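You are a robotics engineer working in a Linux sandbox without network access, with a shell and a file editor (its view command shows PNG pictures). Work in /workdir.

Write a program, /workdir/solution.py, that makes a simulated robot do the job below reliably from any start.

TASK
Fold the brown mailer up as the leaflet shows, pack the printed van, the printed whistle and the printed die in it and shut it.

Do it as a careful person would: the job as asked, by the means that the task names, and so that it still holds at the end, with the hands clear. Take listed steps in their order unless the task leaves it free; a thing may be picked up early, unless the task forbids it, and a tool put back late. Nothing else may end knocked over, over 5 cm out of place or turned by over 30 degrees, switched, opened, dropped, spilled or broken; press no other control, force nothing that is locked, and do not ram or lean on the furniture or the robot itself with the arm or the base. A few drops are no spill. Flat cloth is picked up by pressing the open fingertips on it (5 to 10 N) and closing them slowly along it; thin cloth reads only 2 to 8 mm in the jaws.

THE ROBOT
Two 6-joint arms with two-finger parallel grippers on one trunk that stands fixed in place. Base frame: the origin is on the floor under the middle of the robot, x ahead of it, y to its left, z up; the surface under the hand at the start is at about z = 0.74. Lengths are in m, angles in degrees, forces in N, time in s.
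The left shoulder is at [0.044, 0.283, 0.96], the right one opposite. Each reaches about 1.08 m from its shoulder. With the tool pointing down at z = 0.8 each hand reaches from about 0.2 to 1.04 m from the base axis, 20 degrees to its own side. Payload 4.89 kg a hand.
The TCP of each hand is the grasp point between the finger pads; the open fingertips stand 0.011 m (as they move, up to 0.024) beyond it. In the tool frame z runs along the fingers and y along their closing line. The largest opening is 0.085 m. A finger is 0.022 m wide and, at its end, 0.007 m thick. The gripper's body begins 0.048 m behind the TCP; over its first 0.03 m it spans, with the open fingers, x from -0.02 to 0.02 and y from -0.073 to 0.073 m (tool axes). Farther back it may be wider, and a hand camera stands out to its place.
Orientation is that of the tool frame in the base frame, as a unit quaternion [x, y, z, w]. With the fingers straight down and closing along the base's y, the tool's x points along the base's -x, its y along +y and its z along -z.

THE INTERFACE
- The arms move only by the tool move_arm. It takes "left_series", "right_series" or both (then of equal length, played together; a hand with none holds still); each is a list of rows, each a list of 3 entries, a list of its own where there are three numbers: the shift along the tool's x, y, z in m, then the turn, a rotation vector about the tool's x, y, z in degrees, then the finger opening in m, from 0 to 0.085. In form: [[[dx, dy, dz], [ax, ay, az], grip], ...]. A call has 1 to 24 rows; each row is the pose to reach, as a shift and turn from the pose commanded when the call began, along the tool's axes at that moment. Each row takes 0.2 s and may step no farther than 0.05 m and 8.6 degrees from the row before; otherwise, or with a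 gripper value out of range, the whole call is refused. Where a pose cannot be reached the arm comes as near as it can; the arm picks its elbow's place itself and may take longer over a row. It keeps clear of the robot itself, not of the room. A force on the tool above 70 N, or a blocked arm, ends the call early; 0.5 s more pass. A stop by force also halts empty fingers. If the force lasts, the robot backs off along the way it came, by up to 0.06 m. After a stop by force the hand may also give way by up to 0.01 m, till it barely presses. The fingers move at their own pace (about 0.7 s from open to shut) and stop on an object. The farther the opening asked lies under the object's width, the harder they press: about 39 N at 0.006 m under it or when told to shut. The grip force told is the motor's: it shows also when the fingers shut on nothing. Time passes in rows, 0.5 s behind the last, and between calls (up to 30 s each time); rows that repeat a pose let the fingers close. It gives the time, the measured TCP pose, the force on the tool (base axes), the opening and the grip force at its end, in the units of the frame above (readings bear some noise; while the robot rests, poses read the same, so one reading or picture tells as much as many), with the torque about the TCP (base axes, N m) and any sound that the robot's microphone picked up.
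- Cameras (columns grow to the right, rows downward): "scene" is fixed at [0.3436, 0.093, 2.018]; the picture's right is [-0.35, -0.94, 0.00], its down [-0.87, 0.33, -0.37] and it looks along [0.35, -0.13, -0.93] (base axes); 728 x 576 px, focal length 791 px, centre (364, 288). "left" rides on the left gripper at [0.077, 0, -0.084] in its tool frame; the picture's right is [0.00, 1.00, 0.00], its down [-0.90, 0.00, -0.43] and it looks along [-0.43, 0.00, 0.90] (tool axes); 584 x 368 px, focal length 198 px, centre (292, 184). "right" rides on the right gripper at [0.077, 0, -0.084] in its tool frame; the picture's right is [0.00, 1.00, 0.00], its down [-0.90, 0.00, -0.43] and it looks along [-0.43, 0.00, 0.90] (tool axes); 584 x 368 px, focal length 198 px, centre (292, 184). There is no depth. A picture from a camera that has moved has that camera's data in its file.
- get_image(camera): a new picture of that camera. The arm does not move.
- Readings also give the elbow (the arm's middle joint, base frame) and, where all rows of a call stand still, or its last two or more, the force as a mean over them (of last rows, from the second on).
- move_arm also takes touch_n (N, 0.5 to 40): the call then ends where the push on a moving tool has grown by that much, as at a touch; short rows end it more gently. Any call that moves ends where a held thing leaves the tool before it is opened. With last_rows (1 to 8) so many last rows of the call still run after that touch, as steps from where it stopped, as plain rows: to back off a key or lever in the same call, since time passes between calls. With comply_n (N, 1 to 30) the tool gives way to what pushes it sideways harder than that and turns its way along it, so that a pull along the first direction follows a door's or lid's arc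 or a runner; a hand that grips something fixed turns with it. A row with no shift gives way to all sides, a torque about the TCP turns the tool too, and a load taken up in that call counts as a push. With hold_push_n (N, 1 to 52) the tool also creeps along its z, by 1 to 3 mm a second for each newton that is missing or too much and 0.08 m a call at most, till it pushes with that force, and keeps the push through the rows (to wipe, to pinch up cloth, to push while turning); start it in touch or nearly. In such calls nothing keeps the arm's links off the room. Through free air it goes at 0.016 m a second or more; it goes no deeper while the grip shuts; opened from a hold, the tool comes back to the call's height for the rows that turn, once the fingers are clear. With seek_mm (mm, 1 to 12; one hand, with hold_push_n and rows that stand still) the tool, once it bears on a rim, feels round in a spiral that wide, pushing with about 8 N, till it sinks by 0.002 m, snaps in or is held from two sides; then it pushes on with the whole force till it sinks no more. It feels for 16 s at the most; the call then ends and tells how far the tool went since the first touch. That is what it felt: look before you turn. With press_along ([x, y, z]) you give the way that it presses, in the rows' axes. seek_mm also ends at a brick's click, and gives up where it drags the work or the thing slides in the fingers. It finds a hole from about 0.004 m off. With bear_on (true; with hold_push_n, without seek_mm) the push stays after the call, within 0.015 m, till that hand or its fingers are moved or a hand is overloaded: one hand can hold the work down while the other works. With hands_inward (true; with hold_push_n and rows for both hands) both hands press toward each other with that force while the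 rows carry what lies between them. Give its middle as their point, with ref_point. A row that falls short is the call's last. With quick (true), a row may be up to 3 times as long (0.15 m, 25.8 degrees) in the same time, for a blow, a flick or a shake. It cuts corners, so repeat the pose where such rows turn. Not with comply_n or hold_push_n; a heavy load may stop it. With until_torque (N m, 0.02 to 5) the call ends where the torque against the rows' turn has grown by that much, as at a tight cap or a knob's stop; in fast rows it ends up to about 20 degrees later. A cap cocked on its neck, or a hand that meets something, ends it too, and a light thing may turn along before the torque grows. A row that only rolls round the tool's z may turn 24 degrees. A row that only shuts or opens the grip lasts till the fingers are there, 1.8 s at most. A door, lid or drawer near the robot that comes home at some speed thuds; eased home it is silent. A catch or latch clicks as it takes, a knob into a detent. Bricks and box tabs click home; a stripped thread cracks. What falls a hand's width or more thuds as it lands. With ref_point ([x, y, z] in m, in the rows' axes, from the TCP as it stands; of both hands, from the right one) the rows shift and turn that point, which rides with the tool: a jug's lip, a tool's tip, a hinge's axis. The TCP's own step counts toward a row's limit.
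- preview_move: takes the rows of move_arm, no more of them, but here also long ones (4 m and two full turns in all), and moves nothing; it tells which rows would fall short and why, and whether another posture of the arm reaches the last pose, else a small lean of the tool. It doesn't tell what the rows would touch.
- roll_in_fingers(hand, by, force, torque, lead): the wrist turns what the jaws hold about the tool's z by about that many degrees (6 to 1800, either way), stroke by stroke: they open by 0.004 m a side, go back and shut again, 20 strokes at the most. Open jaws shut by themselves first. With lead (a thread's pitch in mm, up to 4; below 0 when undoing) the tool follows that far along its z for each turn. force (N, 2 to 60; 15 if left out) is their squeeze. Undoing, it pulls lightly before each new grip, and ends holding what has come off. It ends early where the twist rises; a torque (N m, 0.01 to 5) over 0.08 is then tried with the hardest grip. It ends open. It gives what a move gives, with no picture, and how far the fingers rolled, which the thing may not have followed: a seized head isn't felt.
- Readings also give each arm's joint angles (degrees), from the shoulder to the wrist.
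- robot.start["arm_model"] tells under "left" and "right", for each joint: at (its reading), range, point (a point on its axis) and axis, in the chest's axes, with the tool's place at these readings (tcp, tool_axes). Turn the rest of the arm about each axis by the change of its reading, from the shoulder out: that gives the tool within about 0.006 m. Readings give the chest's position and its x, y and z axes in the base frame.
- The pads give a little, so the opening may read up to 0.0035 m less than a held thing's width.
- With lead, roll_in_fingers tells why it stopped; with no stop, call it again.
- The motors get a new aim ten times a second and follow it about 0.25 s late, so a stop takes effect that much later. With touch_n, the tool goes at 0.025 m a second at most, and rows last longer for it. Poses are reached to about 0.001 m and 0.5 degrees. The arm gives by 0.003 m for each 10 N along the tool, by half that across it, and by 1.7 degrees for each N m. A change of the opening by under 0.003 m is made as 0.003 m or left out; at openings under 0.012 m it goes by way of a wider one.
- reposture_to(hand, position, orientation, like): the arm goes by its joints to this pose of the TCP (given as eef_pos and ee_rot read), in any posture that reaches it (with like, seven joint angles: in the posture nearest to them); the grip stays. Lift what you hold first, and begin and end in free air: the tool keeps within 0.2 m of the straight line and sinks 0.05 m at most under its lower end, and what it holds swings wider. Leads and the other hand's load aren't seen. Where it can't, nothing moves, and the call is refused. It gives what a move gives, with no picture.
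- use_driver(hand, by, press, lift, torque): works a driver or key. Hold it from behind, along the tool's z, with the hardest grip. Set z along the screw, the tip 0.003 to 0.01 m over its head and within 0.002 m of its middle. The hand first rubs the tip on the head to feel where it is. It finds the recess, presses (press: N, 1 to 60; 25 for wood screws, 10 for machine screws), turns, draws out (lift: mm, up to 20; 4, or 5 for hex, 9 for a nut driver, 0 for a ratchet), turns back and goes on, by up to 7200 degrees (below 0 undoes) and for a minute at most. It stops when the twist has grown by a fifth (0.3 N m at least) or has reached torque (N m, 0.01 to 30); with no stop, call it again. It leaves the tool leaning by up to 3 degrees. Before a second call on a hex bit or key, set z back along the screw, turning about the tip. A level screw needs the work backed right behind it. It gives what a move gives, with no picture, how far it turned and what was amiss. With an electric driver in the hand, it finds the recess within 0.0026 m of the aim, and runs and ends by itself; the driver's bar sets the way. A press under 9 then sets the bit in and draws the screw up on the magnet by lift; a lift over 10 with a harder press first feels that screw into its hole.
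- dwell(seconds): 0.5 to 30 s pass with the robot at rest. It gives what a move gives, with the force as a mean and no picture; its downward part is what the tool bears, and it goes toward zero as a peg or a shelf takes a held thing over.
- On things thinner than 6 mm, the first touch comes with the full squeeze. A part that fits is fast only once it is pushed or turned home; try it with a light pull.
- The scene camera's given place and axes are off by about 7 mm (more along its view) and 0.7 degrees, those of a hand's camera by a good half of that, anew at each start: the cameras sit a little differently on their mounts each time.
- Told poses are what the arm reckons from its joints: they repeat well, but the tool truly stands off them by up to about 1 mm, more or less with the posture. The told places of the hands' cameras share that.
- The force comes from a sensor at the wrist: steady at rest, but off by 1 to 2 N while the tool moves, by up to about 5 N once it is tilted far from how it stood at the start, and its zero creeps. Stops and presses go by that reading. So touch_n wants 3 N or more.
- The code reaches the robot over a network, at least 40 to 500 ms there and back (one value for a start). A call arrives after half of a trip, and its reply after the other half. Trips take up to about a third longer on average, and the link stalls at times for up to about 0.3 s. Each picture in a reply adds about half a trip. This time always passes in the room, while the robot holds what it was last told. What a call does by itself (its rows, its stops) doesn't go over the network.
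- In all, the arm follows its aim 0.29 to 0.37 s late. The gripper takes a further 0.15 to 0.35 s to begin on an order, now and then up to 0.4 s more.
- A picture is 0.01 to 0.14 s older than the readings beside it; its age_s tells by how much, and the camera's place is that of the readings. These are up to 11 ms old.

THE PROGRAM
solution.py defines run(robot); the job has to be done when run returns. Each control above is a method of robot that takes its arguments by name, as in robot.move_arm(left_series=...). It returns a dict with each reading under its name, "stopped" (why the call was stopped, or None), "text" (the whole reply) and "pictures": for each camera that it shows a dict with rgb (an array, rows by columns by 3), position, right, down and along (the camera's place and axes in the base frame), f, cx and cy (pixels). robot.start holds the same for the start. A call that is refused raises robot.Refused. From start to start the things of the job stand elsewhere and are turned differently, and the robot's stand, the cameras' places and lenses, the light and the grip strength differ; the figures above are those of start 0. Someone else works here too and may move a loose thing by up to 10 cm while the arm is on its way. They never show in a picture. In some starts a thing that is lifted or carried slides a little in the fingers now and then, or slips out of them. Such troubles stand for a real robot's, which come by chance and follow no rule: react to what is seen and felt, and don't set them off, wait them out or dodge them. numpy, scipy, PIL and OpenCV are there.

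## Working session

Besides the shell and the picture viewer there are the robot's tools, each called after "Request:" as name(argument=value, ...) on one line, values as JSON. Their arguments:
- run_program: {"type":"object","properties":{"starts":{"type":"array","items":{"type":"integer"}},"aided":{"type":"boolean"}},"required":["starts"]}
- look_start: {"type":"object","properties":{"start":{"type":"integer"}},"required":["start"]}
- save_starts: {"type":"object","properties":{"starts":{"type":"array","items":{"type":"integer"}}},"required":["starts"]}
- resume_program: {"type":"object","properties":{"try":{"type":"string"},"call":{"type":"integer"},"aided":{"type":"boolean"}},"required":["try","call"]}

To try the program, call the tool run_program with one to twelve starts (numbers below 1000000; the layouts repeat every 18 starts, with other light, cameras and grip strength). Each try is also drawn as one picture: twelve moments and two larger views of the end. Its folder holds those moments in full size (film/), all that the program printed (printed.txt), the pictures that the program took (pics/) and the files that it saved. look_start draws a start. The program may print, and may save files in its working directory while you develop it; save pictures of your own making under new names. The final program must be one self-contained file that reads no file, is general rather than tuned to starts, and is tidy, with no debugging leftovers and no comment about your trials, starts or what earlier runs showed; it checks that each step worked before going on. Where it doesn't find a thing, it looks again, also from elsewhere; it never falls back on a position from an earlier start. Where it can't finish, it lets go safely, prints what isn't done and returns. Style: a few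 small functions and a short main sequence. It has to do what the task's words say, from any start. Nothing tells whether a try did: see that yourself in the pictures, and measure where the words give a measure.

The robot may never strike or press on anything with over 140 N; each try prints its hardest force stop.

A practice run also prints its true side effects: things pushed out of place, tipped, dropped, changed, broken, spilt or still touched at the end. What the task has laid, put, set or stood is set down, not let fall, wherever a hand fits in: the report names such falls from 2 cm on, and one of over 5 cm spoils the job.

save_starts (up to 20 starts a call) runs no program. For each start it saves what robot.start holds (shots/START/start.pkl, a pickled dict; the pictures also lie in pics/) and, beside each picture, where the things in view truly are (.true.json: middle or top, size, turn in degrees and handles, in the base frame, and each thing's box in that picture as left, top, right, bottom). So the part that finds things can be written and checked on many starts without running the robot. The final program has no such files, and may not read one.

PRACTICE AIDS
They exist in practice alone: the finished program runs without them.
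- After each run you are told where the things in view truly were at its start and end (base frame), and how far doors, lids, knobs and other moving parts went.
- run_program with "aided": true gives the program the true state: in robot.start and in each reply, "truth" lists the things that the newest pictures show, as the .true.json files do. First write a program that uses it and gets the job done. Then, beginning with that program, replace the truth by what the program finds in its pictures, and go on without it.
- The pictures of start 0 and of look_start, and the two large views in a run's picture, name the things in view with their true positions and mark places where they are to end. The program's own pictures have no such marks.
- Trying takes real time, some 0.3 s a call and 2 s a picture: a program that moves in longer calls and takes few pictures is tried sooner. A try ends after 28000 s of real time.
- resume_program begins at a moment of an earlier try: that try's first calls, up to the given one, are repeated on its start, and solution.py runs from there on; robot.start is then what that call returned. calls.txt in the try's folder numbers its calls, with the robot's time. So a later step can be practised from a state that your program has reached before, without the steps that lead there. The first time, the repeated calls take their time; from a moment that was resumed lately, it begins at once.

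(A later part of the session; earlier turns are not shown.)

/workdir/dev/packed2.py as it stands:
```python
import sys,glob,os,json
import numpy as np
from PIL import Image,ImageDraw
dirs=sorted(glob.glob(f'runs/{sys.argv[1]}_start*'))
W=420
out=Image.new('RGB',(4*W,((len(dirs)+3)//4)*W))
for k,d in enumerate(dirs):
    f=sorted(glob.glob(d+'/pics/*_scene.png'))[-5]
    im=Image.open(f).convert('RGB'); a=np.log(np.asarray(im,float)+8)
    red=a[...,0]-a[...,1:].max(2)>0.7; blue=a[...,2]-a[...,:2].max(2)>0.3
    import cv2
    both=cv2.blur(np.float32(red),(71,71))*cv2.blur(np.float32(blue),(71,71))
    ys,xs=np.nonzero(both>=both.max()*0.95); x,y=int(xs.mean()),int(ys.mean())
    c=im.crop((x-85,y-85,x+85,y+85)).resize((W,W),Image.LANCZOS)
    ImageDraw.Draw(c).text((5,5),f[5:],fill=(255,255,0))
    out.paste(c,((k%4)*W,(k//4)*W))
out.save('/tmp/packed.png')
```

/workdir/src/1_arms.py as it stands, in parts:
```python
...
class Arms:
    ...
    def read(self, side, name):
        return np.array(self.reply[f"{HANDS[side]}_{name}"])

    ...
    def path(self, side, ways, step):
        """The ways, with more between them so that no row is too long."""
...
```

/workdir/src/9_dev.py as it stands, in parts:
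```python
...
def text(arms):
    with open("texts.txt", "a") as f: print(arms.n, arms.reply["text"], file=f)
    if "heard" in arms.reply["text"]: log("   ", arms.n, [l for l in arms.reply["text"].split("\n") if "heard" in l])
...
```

View /tmp/strip.png

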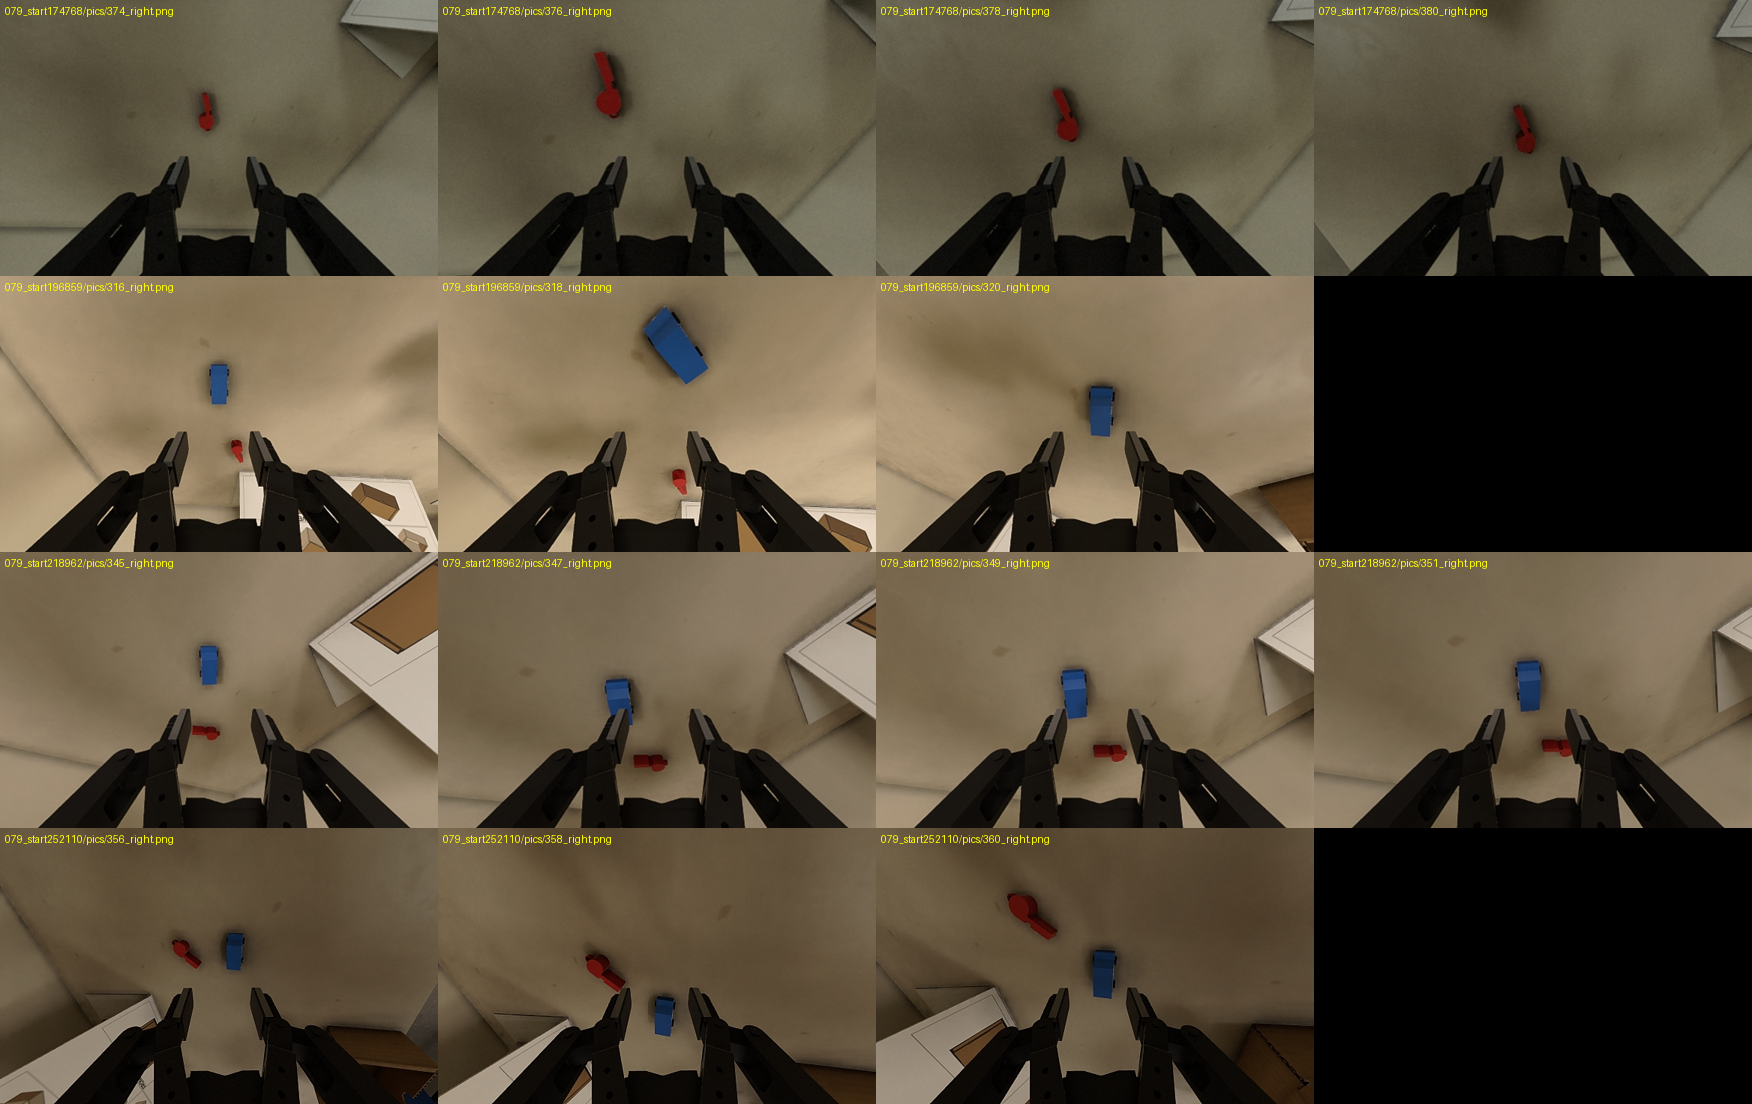

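Request:
run_program(starts=[285282,296341,307395,318450,329504,340558], aided=false)

```text
start 285282: the program ran to its end; ended at 893 s after 459 calls; force stops 0; side effects: none; picture: runs/080_start285282/film.png
truly, at the start (base frame, m): brown mailer middle [0.727, 0.006, 0.741], turned -66.0 degrees; printed van middle [0.736, -0.26, 0.75], turned 167.0 degrees; brown mailer inside top [0.73, 0.007, 0.743], turned -66.0 degrees; printed whistle middle [0.915, -0.212, 0.748], turned -3.0 degrees; printed die middle [1.008, 0.144, 0.75], turned -16.0 degrees; brown mailer left inner wall middle [0.656, 0.167, 0.741], turned to -0.0 degrees (shut 90.0, open 0.0); brown mailer left wall top middle [0.668, 0.138, 0.741], turned to -0.0 degrees (shut 90.0, open 0.0); brown mailer left outer wall middle [0.681, 0.109, 0.741], turned to -0.0 degrees (shut 90.0, open 0.0); brown mailer left back ear middle [0.758, 0.131, 0.741], turned to 0.0 degrees (shut 90.0, open 0.0); nozzle middle [0.775, 0.335, 0.761], turned -90.0 degrees; nozzle holder middle [0.771, 0.335, 0.749], turned -90.0 degrees; brown mailer left front ear middle [0.613, 0.068, 0.741], turned to -0.0 degrees (shut 90.0, open 0.0); brown mailer left lid wing middle [0.835, 0.155, 0.741], turned to 0.0 degrees (shut 90.0, open 0.0); brown mailer back wall middle [0.8, 0.038, 0.741], turned to -0.0 degrees (shut 90.0, open 0.0); brown mailer front wall middle [0.653, -0.027, 0.741], turned to 0.0 degrees (shut 90.0, open 0.0); brown mailer lid middle [0.873, 0.07, 0.741], turned to -0.0 degrees (shut 90.0, open 0.0)
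truly, at the end (base frame, m): brown mailer left wall top middle [0.657, 0.057, 0.799], turned to 92.9 degrees (shut 90.0, open 0.0); brown mailer right wall top middle [0.658, -0.103, 0.799], turned to 92.2 degrees (shut 90.0, open 0.0); brown mailer left outer wall middle [0.657, 0.06, 0.771], turned to 89.5 degrees (shut 90.0, open 0.0); brown mailer right outer wall middle [0.658, -0.107, 0.771], turned to 89.5 degrees (shut 90.0, open 0.0); brown mailer left lid wing middle [0.658, 0.048, 0.776], turned to 91.3 degrees (shut 90.0, open 0.0); brown mailer left inner wall middle [0.657, 0.053, 0.771], turned to 86.4 degrees (shut 90.0, open 0.0); brown mailer right lid wing middle [0.66, -0.095, 0.776], turned to 91.7 degrees (shut 90.0, open 0.0); brown mailer right inner wall middle [0.658, -0.1, 0.771], turned to 87.1 degrees (shut 90.0, open 0.0); brown mailer lid middle [0.658, -0.023, 0.797], turned to 91.5 degrees (shut 90.0, open 0.0); brown mailer front wall middle [0.606, -0.024, 0.77], turned to 89.5 degrees (shut 90.0, open 0.0); brown mailer tuck flap middle [0.609, -0.024, 0.77], turned to 88.0 degrees (shut 90.0, open 0.0); brown mailer back wall middle [0.709, -0.023, 0.771], turned to 90.9 degrees (shut 90.0, open 0.0); nozzle middle [0.775, 0.335, 0.761], turned -90.0 degrees; nozzle holder middle [0.771, 0.335, 0.749], turned -90.0 degrees; silicone sock middle [0.715, 0.47, 0.757], turned 0.0 degrees
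truly, parts that move: brown mailer left inner wall turns from 90 (shut) to 0 (open) degrees: -0 at the start, -0.2 to 106.9 on the way, 86.4 at the end; brown mailer left wall top turns from 90 (shut) to 0 (open) degrees: -0 at the start, -0 to 95 on the way, 92.9 at the end; brown mailer left outer wall turns from 90 (shut) to 0 (open) degrees: -0 at the start, -0.1 to 90.4 on the way, 89.5 at the end; brown mailer left back ear turns from 90 (shut) to 0 (open) degrees: 0 at the start, -39.9 to 164.5 on the way, 89.4 at the end; brown mailer left front ear turns from 90 (shut) to 0 (open) degrees: -0 at the start, -72.2 to 166.7 on the way, 89.4 at the end; brown mailer left lid wing turns from 90 (shut) to 0 (open) degrees: 0 at the start, 0 to 172 on the way, 91.3 at the end; brown mailer back wall turns from 90 (shut) to 0 (open) degrees: -0 at the start, -0 to 162 on the way, 90.9 at the end; brown mailer front wall turns from 90 (shut) to 0 (open) degrees: 0 at the start, 0 to 159.6 on the way, 89.5 at the end

start 296341: the program ran to its end; ended at 948 s after 451 calls; force stops 0; side effects: none; picture: runs/080_start296341/film.png
truly, at the start (base frame, m): brown mailer middle [0.868, 0.024, 0.741], turned 89.0 degrees; printed van middle [0.936, -0.245, 0.75], turned 165.0 degrees; brown mailer inside top [0.864, 0.024, 0.743], turned 89.0 degrees; printed whistle middle [0.971, -0.318, 0.748], turned 134.0 degrees; printed die middle [0.998, 0.239, 0.75], turned -23.0 degrees; brown mailer left lid wing middle [0.706, -0.065, 0.741], turned to 0.0 degrees (shut 90.0, open 0.0); brown mailer tuck flap middle [0.633, 0.029, 0.741], turned to -0.0 degrees (shut 90.0, open 0.0); brown mailer right lid wing middle [0.71, 0.121, 0.741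], turned to 0.0 degrees (shut 90.0, open 0.0); brown mailer left back ear middle [0.786, -0.076, 0.741], turned to 0.0 degrees (shut 90.0, open 0.0); brown mailer lid middle [0.708, 0.028, 0.741], turned to -0.0 degrees (shut 90.0, open 0.0); brown mailer left inner wall middle [0.864, -0.152, 0.741], turned to -0.0 degrees (shut 90.0, open 0.0); brown mailer left wall top middle [0.864, -0.121, 0.741], turned to -0.0 degrees (shut 90.0, open 0.0); brown mailer right back ear middle [0.791, 0.128, 0.741], turned to 0.0 degrees (shut 90.0, open 0.0); brown mailer left outer wall middle [0.865, -0.088, 0.741], turned to -0.0 degrees (shut 90.0, open 0.0); brown mailer back wall middle [0.787, 0.026, 0.741], turned to -0.0 degrees (shut 90.0, open 0.0); nozzle middle [0.825, 0.335, 0.761], turned -90.0 degrees
truly, at the end (base frame, m): brown mailer middle [0.708, -0.021, 0.741], turned -88.0 degrees; brown mailer left wall top middle [0.705, 0.059, 0.799], turned to 93.7 degrees (shut 90.0, open 0.0); brown mailer right wall top middle [0.711, -0.101, 0.799], turned to 92.8 degrees (shut 90.0, open 0.0); brown mailer left outer wall middle [0.705, 0.062, 0.771], turned to 89.5 degrees (shut 90.0, open 0.0); brown mailer right outer wall middle [0.711, -0.105, 0.771], turned to 89.5 degrees (shut 90.0, open 0.0); brown mailer left lid wing middle [0.707, 0.05, 0.777], turned to 91.9 degrees (shut 90.0, open 0.0); brown mailer right lid wing middle [0.712, -0.092, 0.777], turned to 91.7 degrees (shut 90.0, open 0.0); brown mailer left inner wall middle [0.706, 0.055, 0.771], turned to 85.6 degrees (shut 90.0, open 0.0); brown mailer right inner wall middle [0.711, -0.098, 0.771], turned to 86.5 degrees (shut 90.0, open 0.0); brown mailer lid middle [0.709, -0.021, 0.798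], turned to 90.6 degrees (shut 90.0, open 0.0); brown mailer tuck flap middle [0.66, -0.023, 0.772], turned to 89.0 degrees (shut 90.0, open 0.0); brown mailer front wall middle [0.657, -0.023, 0.77], turned to 89.5 degrees (shut 90.0, open 0.0); brown mailer back wall middle [0.759, -0.019, 0.771], turned to 90.9 degrees (shut 90.0, open 0.0); nozzle middle [0.825, 0.335, 0.761], turned -90.0 degrees; nozzle holder middle [0.821, 0.335, 0.749], turned -90.0 degrees; silicone sock middle [0.765, 0.47, 0.757], turned 0.0 degrees
truly, parts that move: brown mailer left lid wing turns from 90 (shut) to 0 (open) degrees: 0 at the start, 0 to 172 on the way, 91.9 at the end; brown mailer tuck flap turns from 90 (shut) to 0 (open) degrees: -0 at the start, -0.8 to 118.6 on the way, 89 at the end; brown mailer right lid wing turns from 90 (shut) to 0 (open) degrees: 0 at the start, 0 to 172 on the way, 91.7 at the end; brown mailer left back ear turns from 90 (shut) to 0 (open) degrees: 0 at the start, -39.8 to 164.7 on the way, 89.4 at the end; brown mailer lid turns from 90 (shut) to 0 (open) degrees: -0 at the start, -33.3 to 121.3 on the way, 90.6 at the end; brown mailer left inner wall turns from 90 (shut) to 0 (open) degrees: -0 at the start, -0.1 to 108.3 on the way, 85.6 at the end; brown mailer left wall top turns from 90 (shut) to 0 (open) degrees: -0 at the start, -0 to 98.1 on the way, 93.7 at the end; brown mailer right back ear turns from 90 (shut) to 0 (open) degrees: 0 at the start, -78.8 to 168.8 on the way, 89.4 at the end

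start 307395: the program ran to its end; ended at 1031 s after 454 calls; force stops 0; side effects: none; picture: runs/080_start307395/film.png
truly, at the start (base frame, m): brown mailer middle [0.843, -0.021, 0.741], turned 132.0 degrees; printed van middle [0.861, -0.292, 0.75], turned -71.0 degrees; brown mailer inside top [0.84, -0.024, 0.743], turned 132.0 degrees; printed whistle middle [1.014, -0.343, 0.748], turned -83.0 degrees; printed die middle [0.835, 0.183, 0.75], turned 54.0 degrees; brown mailer right inner wall middle [0.725, 0.109, 0.741], turned to -0.0 degrees (shut 90.0, open 0.0); brown mailer right wall top middle [0.746, 0.086, 0.741], turned to -0.0 degrees (shut 90.0, open 0.0); brown mailer right outer wall middle [0.768, 0.062, 0.741], turned to -0.0 degrees (shut 90.0, open 0.0); brown mailer right back ear middle [0.716, 0.002, 0.741], turned to 0.0 degrees (shut 90.0, open 0.0); brown mailer right front ear middle [0.833, 0.108, 0.741], turned to -0.0 degrees (shut 90.0, open 0.0); brown mailer right lid wing middle [0.662, -0.06, 0.741], turned to 0.0 degrees (shut 90.0, open 0.0); nozzle middle [0.775, 0.385, 0.761], turned -90.0 degrees; brown mailer tuck flap middle [0.669, -0.179, 0.741], turned to -0.0 degrees (shut 90.0, open 0.0); nozzle holder middle [0.771, 0.385, 0.749], turned -90.0 degrees; brown mailer back wall middle [0.783, -0.075, 0.741], turned to -0.0 degrees (shut 90.0, open 0.0); brown mailer left lid wing middle [0.787, -0.197, 0.741], turned to 0.0 degrees (shut 90.0, open 0.0)
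truly, at the end (base frame, m): brown mailer middle [0.66, -0.023, 0.741], turned -91.0 degrees; brown mailer right wall top middle [0.658, -0.104, 0.799], turned to 92.8 degrees (shut 90.0, open 0.0); brown mailer left wall top middle [0.661, 0.057, 0.799], turned to 93.4 degrees (shut 90.0, open 0.0); brown mailer right outer wall middle [0.658, -0.107, 0.771], turned to 89.5 degrees (shut 90.0, open 0.0); brown mailer left outer wall middle [0.661, 0.06, 0.771], turned to 89.5 degrees (shut 90.0, open 0.0); brown mailer right lid wing middle [0.66, -0.095, 0.776], turned to 92.3 degrees (shut 90.0, open 0.0); brown mailer left lid wing middle [0.662, 0.048, 0.776], turned to 92.5 degrees (shut 90.0, open 0.0); brown mailer right inner wall middle [0.659, -0.1, 0.771], turned to 86.5 degrees (shut 90.0, open 0.0); brown mailer left inner wall middle [0.661, 0.053, 0.771], turned to 85.8 degrees (shut 90.0, open 0.0); brown mailer lid middle [0.66, -0.023, 0.797], turned to 91.4 degrees (shut 90.0, open 0.0); brown mailer front wall middle [0.608, -0.023, 0.77], turned to 89.4 degrees (shut 90.0, open 0.0); brown mailer tuck flap middle [0.611, -0.023, 0.77], turned to 88.1 degrees (shut 90.0, open 0.0); brown mailer back wall middle [0.711, -0.024, 0.771], turned to 91.0 degrees (shut 90.0, open 0.0); nozzle middle [0.775, 0.385, 0.761], turned -90.0 degrees; nozzle holder middle [0.771, 0.385, 0.749], turned -90.0 degrees; silicone sock middle [0.715, 0.52, 0.757], turned 0.0 degrees
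truly, parts that move: brown mailer right inner wall turns from 90 (shut) to 0 (open) degrees: -0 at the start, -0 to 107.3 on the way, 86.5 at the end; brown mailer right wall top turns from 90 (shut) to 0 (open) degrees: -0 at the start, -0 to 95.2 on the way, 92.8 at the end; brown mailer right outer wall turns from 90 (shut) to 0 (open) degrees: -0 at the start, -0 to 90.6 on the way, 89.5 at the end; brown mailer right back ear turns from 90 (shut) to 0 (open) degrees: 0 at the start, -78.8 to 168.2 on the way, 89.4 at the end; brown mailer right front ear turns from 90 (shut) to 0 (open) degrees: -0 at the start, -71.6 to 167.9 on the way, 89.4 at the end; brown mailer right lid wing turns from 90 (shut) to 0 (open) degrees: 0 at the start, 0 to 172 on the way, 92.3 at the end; brown mailer tuck flap turns from 90 (shut) to 0 (open) degrees: -0 at the start, -0.8 to 118.3 on the way, 88.1 at the end; brown mailer back wall turns from 90 (shut) to 0 (open) degrees: -0 at the start, -0 to 161.9 on the way, 91 at the end

start 318450: the program ran to its end; ended at 883 s after 441 calls; force stops 0; side effects: none; picture: runs/080_start318450/film.png
truly, at the start (base frame, m): brown mailer middle [0.725, 0.027, 0.741], turned -119.0 degrees; printed van middle [0.684, -0.213, 0.75], turned 58.0 degrees; brown mailer inside top [0.729, 0.025, 0.743], turned -119.0 degrees; printed whistle middle [0.953, -0.384, 0.748], turned -34.0 degrees; printed die middle [0.871, 0.281, 0.75], turned 133.0 degrees; brown mailer left front ear middle [0.706, 0.155, 0.741], turned to -0.0 degrees (shut 90.0, open 0.0); nozzle middle [0.775, 0.335, 0.761], turned -90.0 degrees; nozzle holder middle [0.771, 0.335, 0.749], turned -90.0 degrees; brown mailer left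 wall top middle [0.796, 0.154, 0.741], turned to -0.0 degrees (shut 90.0, open 0.0); brown mailer left inner wall middle [0.811, 0.181, 0.741], turned to -0.0 degrees (shut 90.0, open 0.0); brown mailer left outer wall middle [0.78, 0.126, 0.741], turned to -0.0 degrees (shut 90.0, open 0.0); brown mailer front wall middle [0.655, 0.066, 0.741], turned to 0.0 degrees (shut 90.0, open 0.0); brown mailer right inner wall middle [0.639, -0.127, 0.741], turned to -0.0 degrees (shut 90.0, open 0.0); silicone sock middle [0.715, 0.47, 0.757], turned 0.0 degrees; brown mailer right wall top middle [0.655, -0.099, 0.741], turned to -0.0 degrees (shut 90.0, open 0.0); brown mailer left back ear middle [0.844, 0.078, 0.741], turned to 0.0 degrees (shut 90.0, open 0.0)
truly, at the end (base frame, m): brown mailer left wall top middle [0.665, 0.059, 0.799], turned to 93.4 degrees (shut 90.0, open 0.0); brown mailer right wall top middle [0.661, -0.102, 0.799], turned to 92.8 degrees (shut 90.0, open 0.0); brown mailer left outer wall middle [0.665, 0.062, 0.771], turned to 89.5 degrees (shut 90.0, open 0.0); brown mailer right outer wall middle [0.661, -0.105, 0.771], turned to 89.5 degrees (shut 90.0, open 0.0); brown mailer left lid wing middle [0.665, 0.05, 0.777], turned to 91.4 degrees (shut 90.0, open 0.0); brown mailer right lid wing middle [0.662, -0.093, 0.777], turned to 91.4 degrees (shut 90.0, open 0.0); brown mailer left inner wall middle [0.664, 0.055, 0.771], turned to 85.9 degrees (shut 90.0, open 0.0); brown mailer right inner wall middle [0.661, -0.098, 0.771], turned to 86.5 degrees (shut 90.0, open 0.0); brown mailer lid middle [0.664, -0.021, 0.798], turned to 90.5 degrees (shut 90.0, open 0.0); brown mailer tuck flap middle [0.614, -0.02, 0.772], turned to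 89.1 degrees (shut 90.0, open 0.0); brown mailer front wall middle [0.611, -0.02, 0.77], turned to 89.5 degrees (shut 90.0, open 0.0); brown mailer back wall middle [0.714, -0.022, 0.771], turned to 90.9 degrees (shut 90.0, open 0.0); nozzle middle [0.775, 0.335, 0.761], turned -90.0 degrees; nozzle holder middle [0.771, 0.335, 0.749], turned -90.0 degrees; silicone sock middle [0.715, 0.47, 0.757], turned 0.0 degrees
truly, parts that move: brown mailer left front ear turns from 90 (shut) to 0 (open) degrees: -0 at the start, -71 to 165.1 on the way, 89.4 at the end; brown mailer left wall top turns from 90 (shut) to 0 (open) degrees: -0 at the start, -0 to 98 on the way, 93.4 at the end; brown mailer left inner wall turns from 90 (shut) to 0 (open) degrees: -0 at the start, -0.1 to 107.5 on the way, 85.9 at the end; brown mailer left outer wall turns from 90 (shut) to 0 (open) degrees: -0 at the start, -0.1 to 90.5 on the way, 89.5 at the end; brown mailer front wall turns from 90 (shut) to 0 (open) degrees: 0 at the start, 0 to 159.2 on the way, 89.5 at the end; brown mailer right inner wall turns from 90 (shut) to 0 (open) degrees: -0 at the start, -0 to 112.6 on the way, 86.5 at the end; brown mailer right wall top turns from 90 (shut) to 0 (open) degrees: -0 at the start, -0 to 95.4 on the way, 92.8 at the end; brown mailer left back ear turns from 90 (shut) to 0 (open) degrees: 0 at the start, -39.9 to 163.3 on the way, 89.4 at the end

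start 329504: the program ran to its end; ended at 941 s after 439 calls; force stops 0; side effects: none; picture: runs/080_start329504/film.png
truly, at the start (base frame, m): brown mailer middle [0.722, -0.06, 0.741], turned -96.0 degrees; printed van middle [0.879, -0.351, 0.75], turned 83.0 degrees; brown mailer inside top [0.726, -0.06, 0.743], turned -96.0 degrees; printed whistle middle [0.798, -0.273, 0.748], turned 116.0 degrees; printed die middle [0.868, 0.106, 0.75], turned -35.0 degrees; brown mailer left inner wall middle [0.74, 0.115, 0.741], turned to -0.0 degrees (shut 90.0, open 0.0); brown mailer left front ear middle [0.654, 0.05, 0.741], turned to -0.0 degrees (shut 90.0, open 0.0); brown mailer left wall top middle [0.737, 0.084, 0.741], turned to -0.0 degrees (shut 90.0, open 0.0); brown mailer left outer wall middle [0.734, 0.052, 0.741], turned to -0.0 degrees (shut 90.0, open 0.0); brown mailer right inner wall middle [0.705, -0.236, 0.741], turned to -0.0 degrees (shut 90.0, open 0.0); brown mailer left back ear middle [0.811, 0.034, 0.741], turned to 0.0 degrees (shut 90.0, open 0.0); brown mailer front wall middle [0.643, -0.052, 0.741], turned to 0.0 degrees (shut 90.0, open 0.0); brown mailer right wall top middle [0.708, -0.204, 0.741], turned to -0.0 degrees (shut 90.0, open 0.0); brown mailer right front ear middle [0.633, -0.154, 0.741], turned to -0.0 degrees (shut 90.0, open 0.0); nozzle middle [0.775, 0.385, 0.761], turned -90.0 degrees; brown mailer right outer wall middle [0.711, -0.172, 0.741], turned to -0.0 degrees (shut 90.0, open 0.0)
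truly, at the end (base frame, m): brown mailer middle [0.659, -0.022, 0.741], turned -89.0 degrees; brown mailer left wall top middle [0.657, 0.058, 0.799], turned to 93.0 degrees (shut 90.0, open 0.0); brown mailer right wall top middle [0.661, -0.103, 0.799], turned to 92.3 degrees (shut 90.0, open 0.0); brown mailer left outer wall middle [0.657, 0.061, 0.771], turned to 89.5 degrees (shut 90.0, open 0.0); brown mailer right outer wall middle [0.661, -0.106, 0.771], turned to 89.5 degrees (shut 90.0, open 0.0); brown mailer left lid wing middle [0.659, 0.049, 0.777], turned to 92.2 degrees (shut 90.0, open 0.0); brown mailer right lid wing middle [0.662, -0.094, 0.777], turned to 92.2 degrees (shut 90.0, open 0.0); brown mailer left inner wall middle [0.657, 0.054, 0.771], turned to 86.3 degrees (shut 90.0, open 0.0); brown mailer right inner wall middle [0.66, -0.099, 0.771], turned to 87.0 degrees (shut 90.0, open 0.0); brown mailer lid middle [0.66, -0.022, 0.798], turned to 91.5 degrees (shut 90.0, open 0.0); brown mailer front wall middle [0.607, -0.024, 0.77], turned to 89.6 degrees (shut 90.0, open 0.0); brown mailer tuck flap middle [0.61, -0.024, 0.77], turned to 88.1 degrees (shut 90.0, open 0.0); brown mailer back wall middle [0.71, -0.021, 0.771], turned to 90.6 degrees (shut 90.0, open 0.0); nozzle middle [0.775, 0.385, 0.761], turned -90.0 degrees; nozzle holder middle [0.771, 0.385, 0.749], turned -90.0 degrees; silicone sock middle [0.715, 0.52, 0.757], turned 0.0 degrees
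truly, parts that move: brown mailer left inner wall turns from 90 (shut) to 0 (open) degrees: -0 at the start, -0.1 to 107.5 on the way, 86.3 at the end; brown mailer left front ear turns from 90 (shut) to 0 (open) degrees: -0 at the start, -71.2 to 167.5 on the way, 89.4 at the end; brown mailer left wall top turns from 90 (shut) to 0 (open) degrees: -0 at the start, -0 to 98.2 on the way, 93 at the end; brown mailer left outer wall turns from 90 (shut) to 0 (open) degrees: -0 at the start, -0 to 90.4 on the way, 89.5 at the end; brown mailer right inner wall turns from 90 (shut) to 0 (open) degrees: -0 at the start, -0 to 106.7 on the way, 87 at the end; brown mailer left back ear turns from 90 (shut) to 0 (open) degrees: 0 at the start, -40.3 to 161.9 on the way, 89.4 at the end; brown mailer front wall turns from 90 (shut) to 0 (open) degrees: 0 at the start, 0 to 159.3 on the way, 89.6 at the end; brown mailer right wall top turns from 90 (shut) to 0 (open) degrees: -0 at the start, -0 to 95.1 on the way, 92.3 at the end

start 340558: the program ran to its end; ended at 1020 s after 478 calls; force stops 0; side effects: none; picture: runs/080_start340558/film.png
truly, at the start (base frame, m): brown mailer middle [0.807, -0.053, 0.741], turned 50.0 degrees; printed van middle [0.7, -0.286, 0.75], turned 84.0 degrees; brown mailer inside top [0.804, -0.051, 0.743], turned 50.0 degrees; printed whistle middle [0.865, -0.274, 0.748], turned 62.0 degrees; printed die middle [0.89, 0.268, 0.75], turned -121.0 degrees; brown mailer tuck flap middle [0.627, 0.096, 0.741], turned to -0.0 degrees (shut 90.0, open 0.0); brown mailer right lid wing middle [0.744, 0.12, 0.741], turned to 0.0 degrees (shut 90.0, open 0.0); brown mailer lid middle [0.685, 0.049, 0.741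], turned to -0.0 degrees (shut 90.0, open 0.0); brown mailer left lid wing middle [0.625, -0.023, 0.741], turned to 0.0 degrees (shut 90.0, open 0.0); brown mailer back wall middle [0.745, -0.002, 0.741], turned to -0.0 degrees (shut 90.0, open 0.0); brown mailer right back ear middle [0.812, 0.076, 0.741], turned to 0.0 degrees (shut 90.0, open 0.0); brown mailer left inner wall middle [0.695, -0.189, 0.741], turned to -0.0 degrees (shut 90.0, open 0.0); brown mailer left back ear middle [0.681, -0.082, 0.741], turned to 0.0 degrees (shut 90.0, open 0.0); brown mailer left wall top middle [0.715, -0.165, 0.741], turned to -0.0 degrees (shut 90.0, open 0.0); nozzle middle [0.775, 0.385, 0.761], turned -90.0 degrees; brown mailer right outer wall middle [0.879, 0.033, 0.741], turned to -0.0 degrees (shut 90.0, open 0.0)
truly, at the end (base frame, m): brown mailer right wall top middle [0.667, -0.099, 0.8], turned to 89.8 degrees (shut 90.0, open 0.0); brown mailer left wall top middle [0.661, 0.061, 0.799], turned to 91.2 degrees (shut 90.0, open 0.0); brown mailer right outer wall middle [0.667, -0.103, 0.771], turned to 89.5 degrees (shut 90.0, open 0.0); brown mailer left outer wall middle [0.661, 0.064, 0.771], turned to 89.5 degrees (shut 90.0, open 0.0); brown mailer right lid wing middle [0.668, -0.09, 0.777], turned to 92.0 degrees (shut 90.0, open 0.0); brown mailer left lid wing middle [0.662, 0.052, 0.777], turned to 92.1 degrees (shut 90.0, open 0.0); brown mailer right inner wall middle [0.667, -0.096, 0.771], turned to 89.5 degrees (shut 90.0, open 0.0); brown mailer left inner wall middle [0.661, 0.057, 0.771], turned to 88.1 degrees (shut 90.0, open 0.0); brown mailer lid middle [0.665, -0.019, 0.799], turned to 90.4 degrees (shut 90.0, open 0.0); brown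 mailer tuck flap middle [0.615, -0.021, 0.772], turned to 89.1 degrees (shut 90.0, open 0.0); brown mailer front wall middle [0.612, -0.021, 0.77], turned to 89.5 degrees (shut 90.0, open 0.0); brown mailer back wall middle [0.715, -0.017, 0.771], turned to 90.7 degrees (shut 90.0, open 0.0); nozzle middle [0.775, 0.385, 0.761], turned -90.0 degrees; nozzle holder middle [0.771, 0.385, 0.749], turned -90.0 degrees; silicone sock middle [0.715, 0.52, 0.757], turned 0.0 degrees
truly, parts that move: brown mailer tuck flap turns from 90 (shut) to 0 (open) degrees: -0 at the start, -0.9 to 118.3 on the way, 89.1 at the end; brown mailer right lid wing turns from 90 (shut) to 0 (open) degrees: 0 at the start, 0 to 172 on the way, 92 at the end; brown mailer lid turns from 90 (shut) to 0 (open) degrees: -0 at the start, -33 to 121.6 on the way, 90.4 at the end; brown mailer left lid wing turns from 90 (shut) to 0 (open) degrees: 0 at the start, 0 to 172 on the way, 92.1 at the end; brown mailer back wall turns from 90 (shut) to 0 (open) degrees: -0 at the start, -0 to 162 on the way, 90.7 at the end; brown mailer right back ear turns from 90 (shut) to 0 (open) degrees: 0 at the start, -78.9 to 169.1 on the way, 89.4 at the end; brown mailer left inner wall turns from 90 (shut) to 0 (open) degrees: -0 at the start, -0.3 to 107.7 on the way, 88.1 at the end; brown mailer left back ear turns from 90 (shut) to 0 (open) degrees: 0 at the start, -40.2 to 164.2 on the way, 89.4 at the end
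```

```bash
cd /workdir && for d in runs/080_*; do echo "$d printed: [$(cat $d/printed.txt | tr '\n' '|')]"; ls $d/pics/*.png | sed 's/.*\///; s/.png//' | awk -F_ '{printf "%s", substr($2,1,1)} END {print ""}' | sed 's/slr/./g'; done; python dev/packed2.py 080; cmp solution.py /tmp/final_079.py && echo same; grep -n "open(\|import os\|pickle\|truth" solution.py; head -5 runs/080_start340558/calls.txt; grep -il "thud\|left the tool" runs/079_*/calls.txt runs/080_*/calls.txt
```

```text
runs/080_start285282 printed: []
lrs.rr.lr.lr.lr.lr.lr............rr.rr.rr.ll.....
runs/080_start296341 printed: []
lrs.lr.lr.lr.lr.lr.lr............rr.rr.ll.....
runs/080_start307395 printed: []
lrs.rr.ll.lr.lr.lr.lr.lr.lr............rr.rr.ll.....
runs/080_start318450 printed: []
lrs.rr.lr.lr.lr.lr............rrr.rr.ll.....
runs/080_start329504 printed: []
lrs.rrr.ll.lr.lr.lr............rr.rr.rr.ll.....
runs/080_start340558 printed: []
lrs.rr.lr.lr.lr.lr.lr.lr............rr.rr.rr.rr.ll.....
same
1 1.9 s move_arm
2 2.1 s get_image
3 2.4 s get_image
4 2.7 s get_image
5 8.4 s move_arm
```

View /tmp/packed.png

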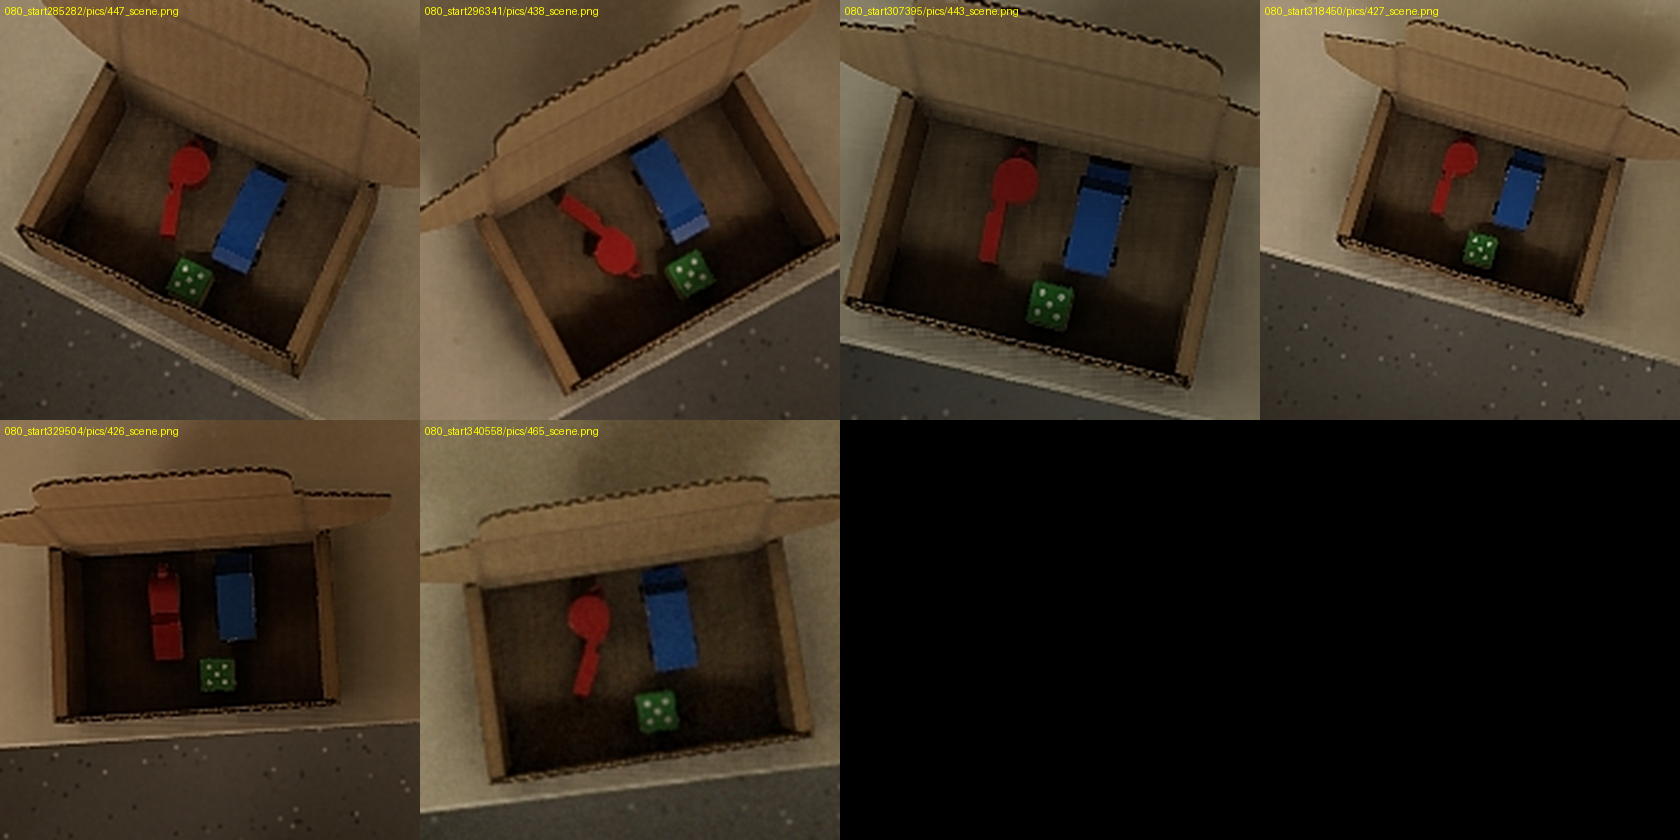

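View /workdir/runs/080_start340558/film.png

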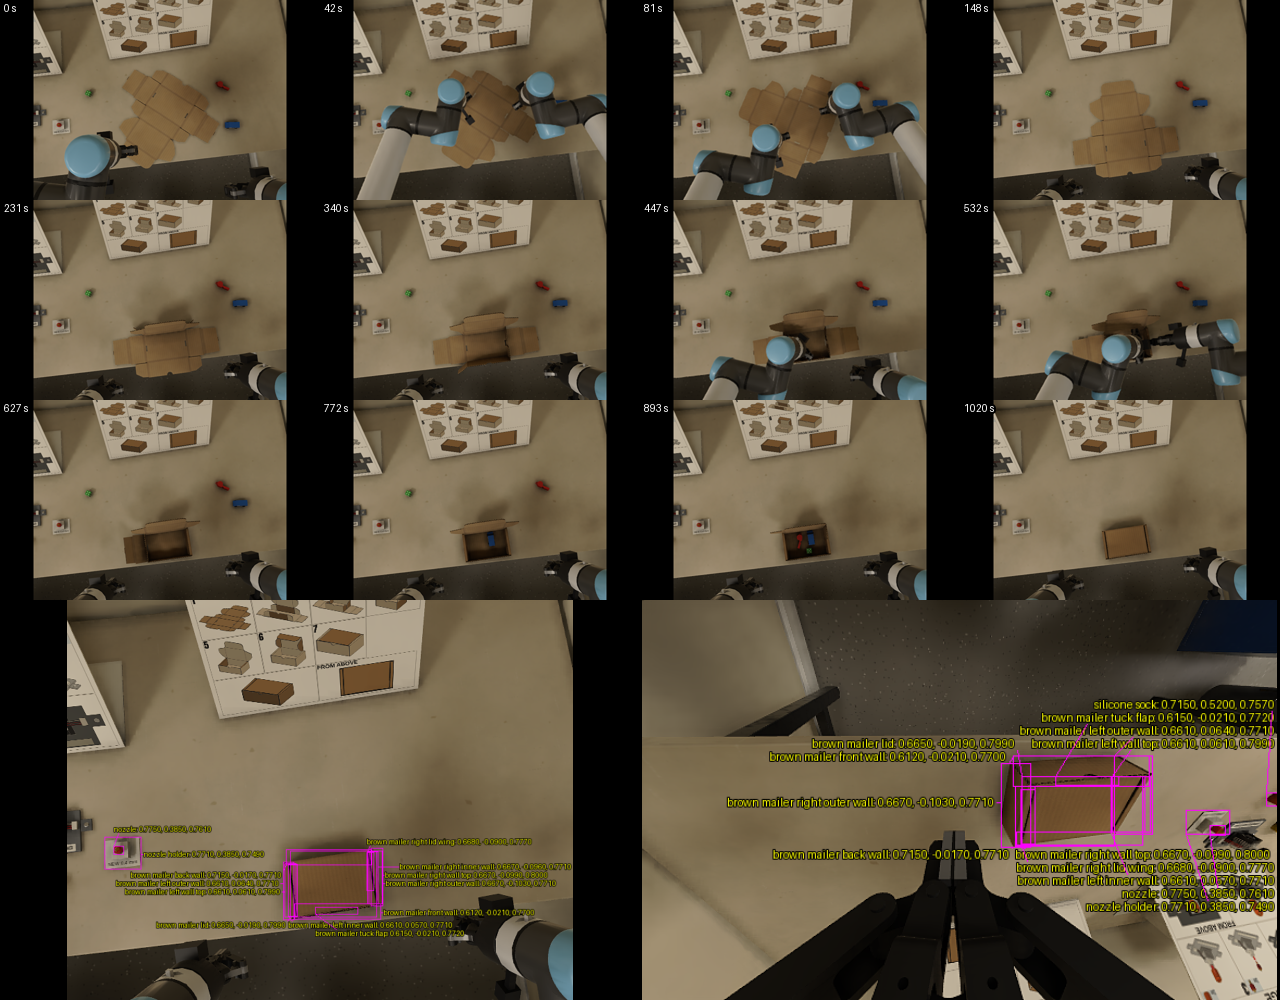

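```bash
cd /workdir && python - <<'E'
import glob,os,re
from PIL import Image,ImageDraw
for s in (285282,329504,340558):
    fs=sorted(glob.glob(f'runs/080_start{s}/pics/*.png'))
    t=''.join(os.path.basename(f)[4] for f in fs)
    m=re.search('(slr){11}slr(rrslr)+',t)
    sel=[f for f in fs[m.start()+33:m.end()]]
    sc=[f for f in sel if 'scene' in f]
    hv=[sel[i+4] for i,f in enumerate(sel) if 'scene' in f and i+4<len(sel)]
    W,H=400,330
    out=Image.new('RGB',(len(sc)*W,H+252))
    for i,f in enumerate(sc):
        im=Image.open(f).convert('RGB').crop((230,150,700,538)).resize((W,H),Image.LANCZOS); ImageDraw.Draw(im).text((5,5),f[5:],fill=(255,255,0)); out.paste(im,(i*W,0))
    for i,f in enumerate(hv):
        im=Image.open(f).convert('RGB').resize((W,252),Image.LANCZOS); ImageDraw.Draw(im).text((5,5),f[5:],fill=(255,255,0)); out.paste(im,(i*W,H))
    out.save(f'/tmp/s{s}.png')
    n0=int(os.path.basename(sc[0])[:3]); n1=int(os.path.basename(sc[-1])[:3])
    L=open(f'runs/080_start{s}/calls.txt').read().split('\n')
    print(s,[int(os.path.basename(f)[:3]) for f in sc])
    print(' '.join(f"{l.split()[0]}:{l.split()[1]}{l.split()[3][0]}" for l in L[n0-2:n1]))
ims=[Image.open(f'/tmp/s{s}.png') for s in (285282,329504,340558)]
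out=Image.new('RGB',(max(i.size[0] for i in ims),sum(i.size[1] for i in ims)))
y=0
for i in ims: out.paste(i,(0,y)); y+=i.size[1]
out.save('/tmp/strip.png')
E
```

```text
285282 [379, 396, 411, 429]
378:700.5m 379:702.9m 380:708.4m 381:709.2m 382:711.0m 383:712.8m 384:714.9m 385:717.1m 386:717.2g 387:717.3g 388:717.4g 389:723.5m 390:725.2m 391:725.2g 392:726.5m 393:726.6g 394:727.9m 395:729.5m 396:730.7m 397:733.1m 398:738.6m 399:739.6m 400:741.1m 401:742.9m 402:745.0m 403:747.2m 404:747.3g 405:747.4g 406:747.5g 407:754.5m 408:757.0m 409:759.6m 410:764.9m 411:768.9m 412:774.0m 413:775.4m 414:775.5g 415:775.6g 416:775.7g 417:785.4m 418:787.9m 419:790.7m 420:795.9m 421:800.0m 422:806.0m 423:807.5m 424:807.5g 425:807.6g 426:807.7g 427:816.5m 428:818.1m 429:819.4m
329504 [357, 375, 390, 408]
356:731.3m 357:733.1m 358:734.9m 359:737.5m 360:743.1m 361:745.1m 362:746.9m 363:749.3m 364:751.5m 365:753.9m 366:754.0g 367:754.2g 368:754.4g 369:759.8m 370:761.6m 371:761.8g 372:763.2m 373:763.3g 374:764.6m 375:766.4m 376:767.8m 377:770.4m 378:776.9m 379:778.4m 380:779.9m 381:783.0m 382:785.3m 383:787.7m 384:787.8g 385:788.0g 386:788.2g 387:795.5m 388:798.2m 389:801.0m 390:806.4m 391:810.6m 392:816.2m 393:817.8m 394:817.9g 395:818.1g 396:818.3g 397:828.3m 398:830.9m 399:833.7m 400:839.1m 401:843.4m 402:849.0m 403:850.6m 404:850.7g 405:850.9g 406:851.1g 407:860.3m 408:862.2m
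340558 [381, 396, 414, 429, 447]
380:784.7m 381:786.1m 382:788.5m 383:790.4m 384:792.4m 385:795.4m 386:795.5g 387:795.8g 388:796.1g 389:802.4m 390:804.2m 391:804.4g 392:805.9m 393:806.1g 394:807.4m 395:809.1m 396:811.1m 397:813.6m 398:819.2m 399:821.8m 400:823.4m 401:825.4m 402:827.6m 403:830.0m 404:830.2g 405:830.5g 406:830.7g 407:836.5m 408:838.4m 409:838.5g 410:840.0m 411:840.2g 412:841.5m 413:843.3m 414:844.7m 415:847.3m 416:852.9m 417:854.1m 418:855.7m 419:857.5m 420:859.7m 421:862.1m 422:862.3g 423:862.6g 424:862.9g 425:870.2m 426:873.2m 427:876.0m 428:881.5m 429:885.7m 430:891.4m 431:893.0m 432:893.2g 433:893.4g 434:893.7g 435:904.0m 436:906.6m 437:909.5m 438:914.9m 439:919.1m 440:924.7m 441:926.3m 442:926.5g 443:926.9g 444:927.1g 445:937.3m 446:939.1m 447:940.5m
```

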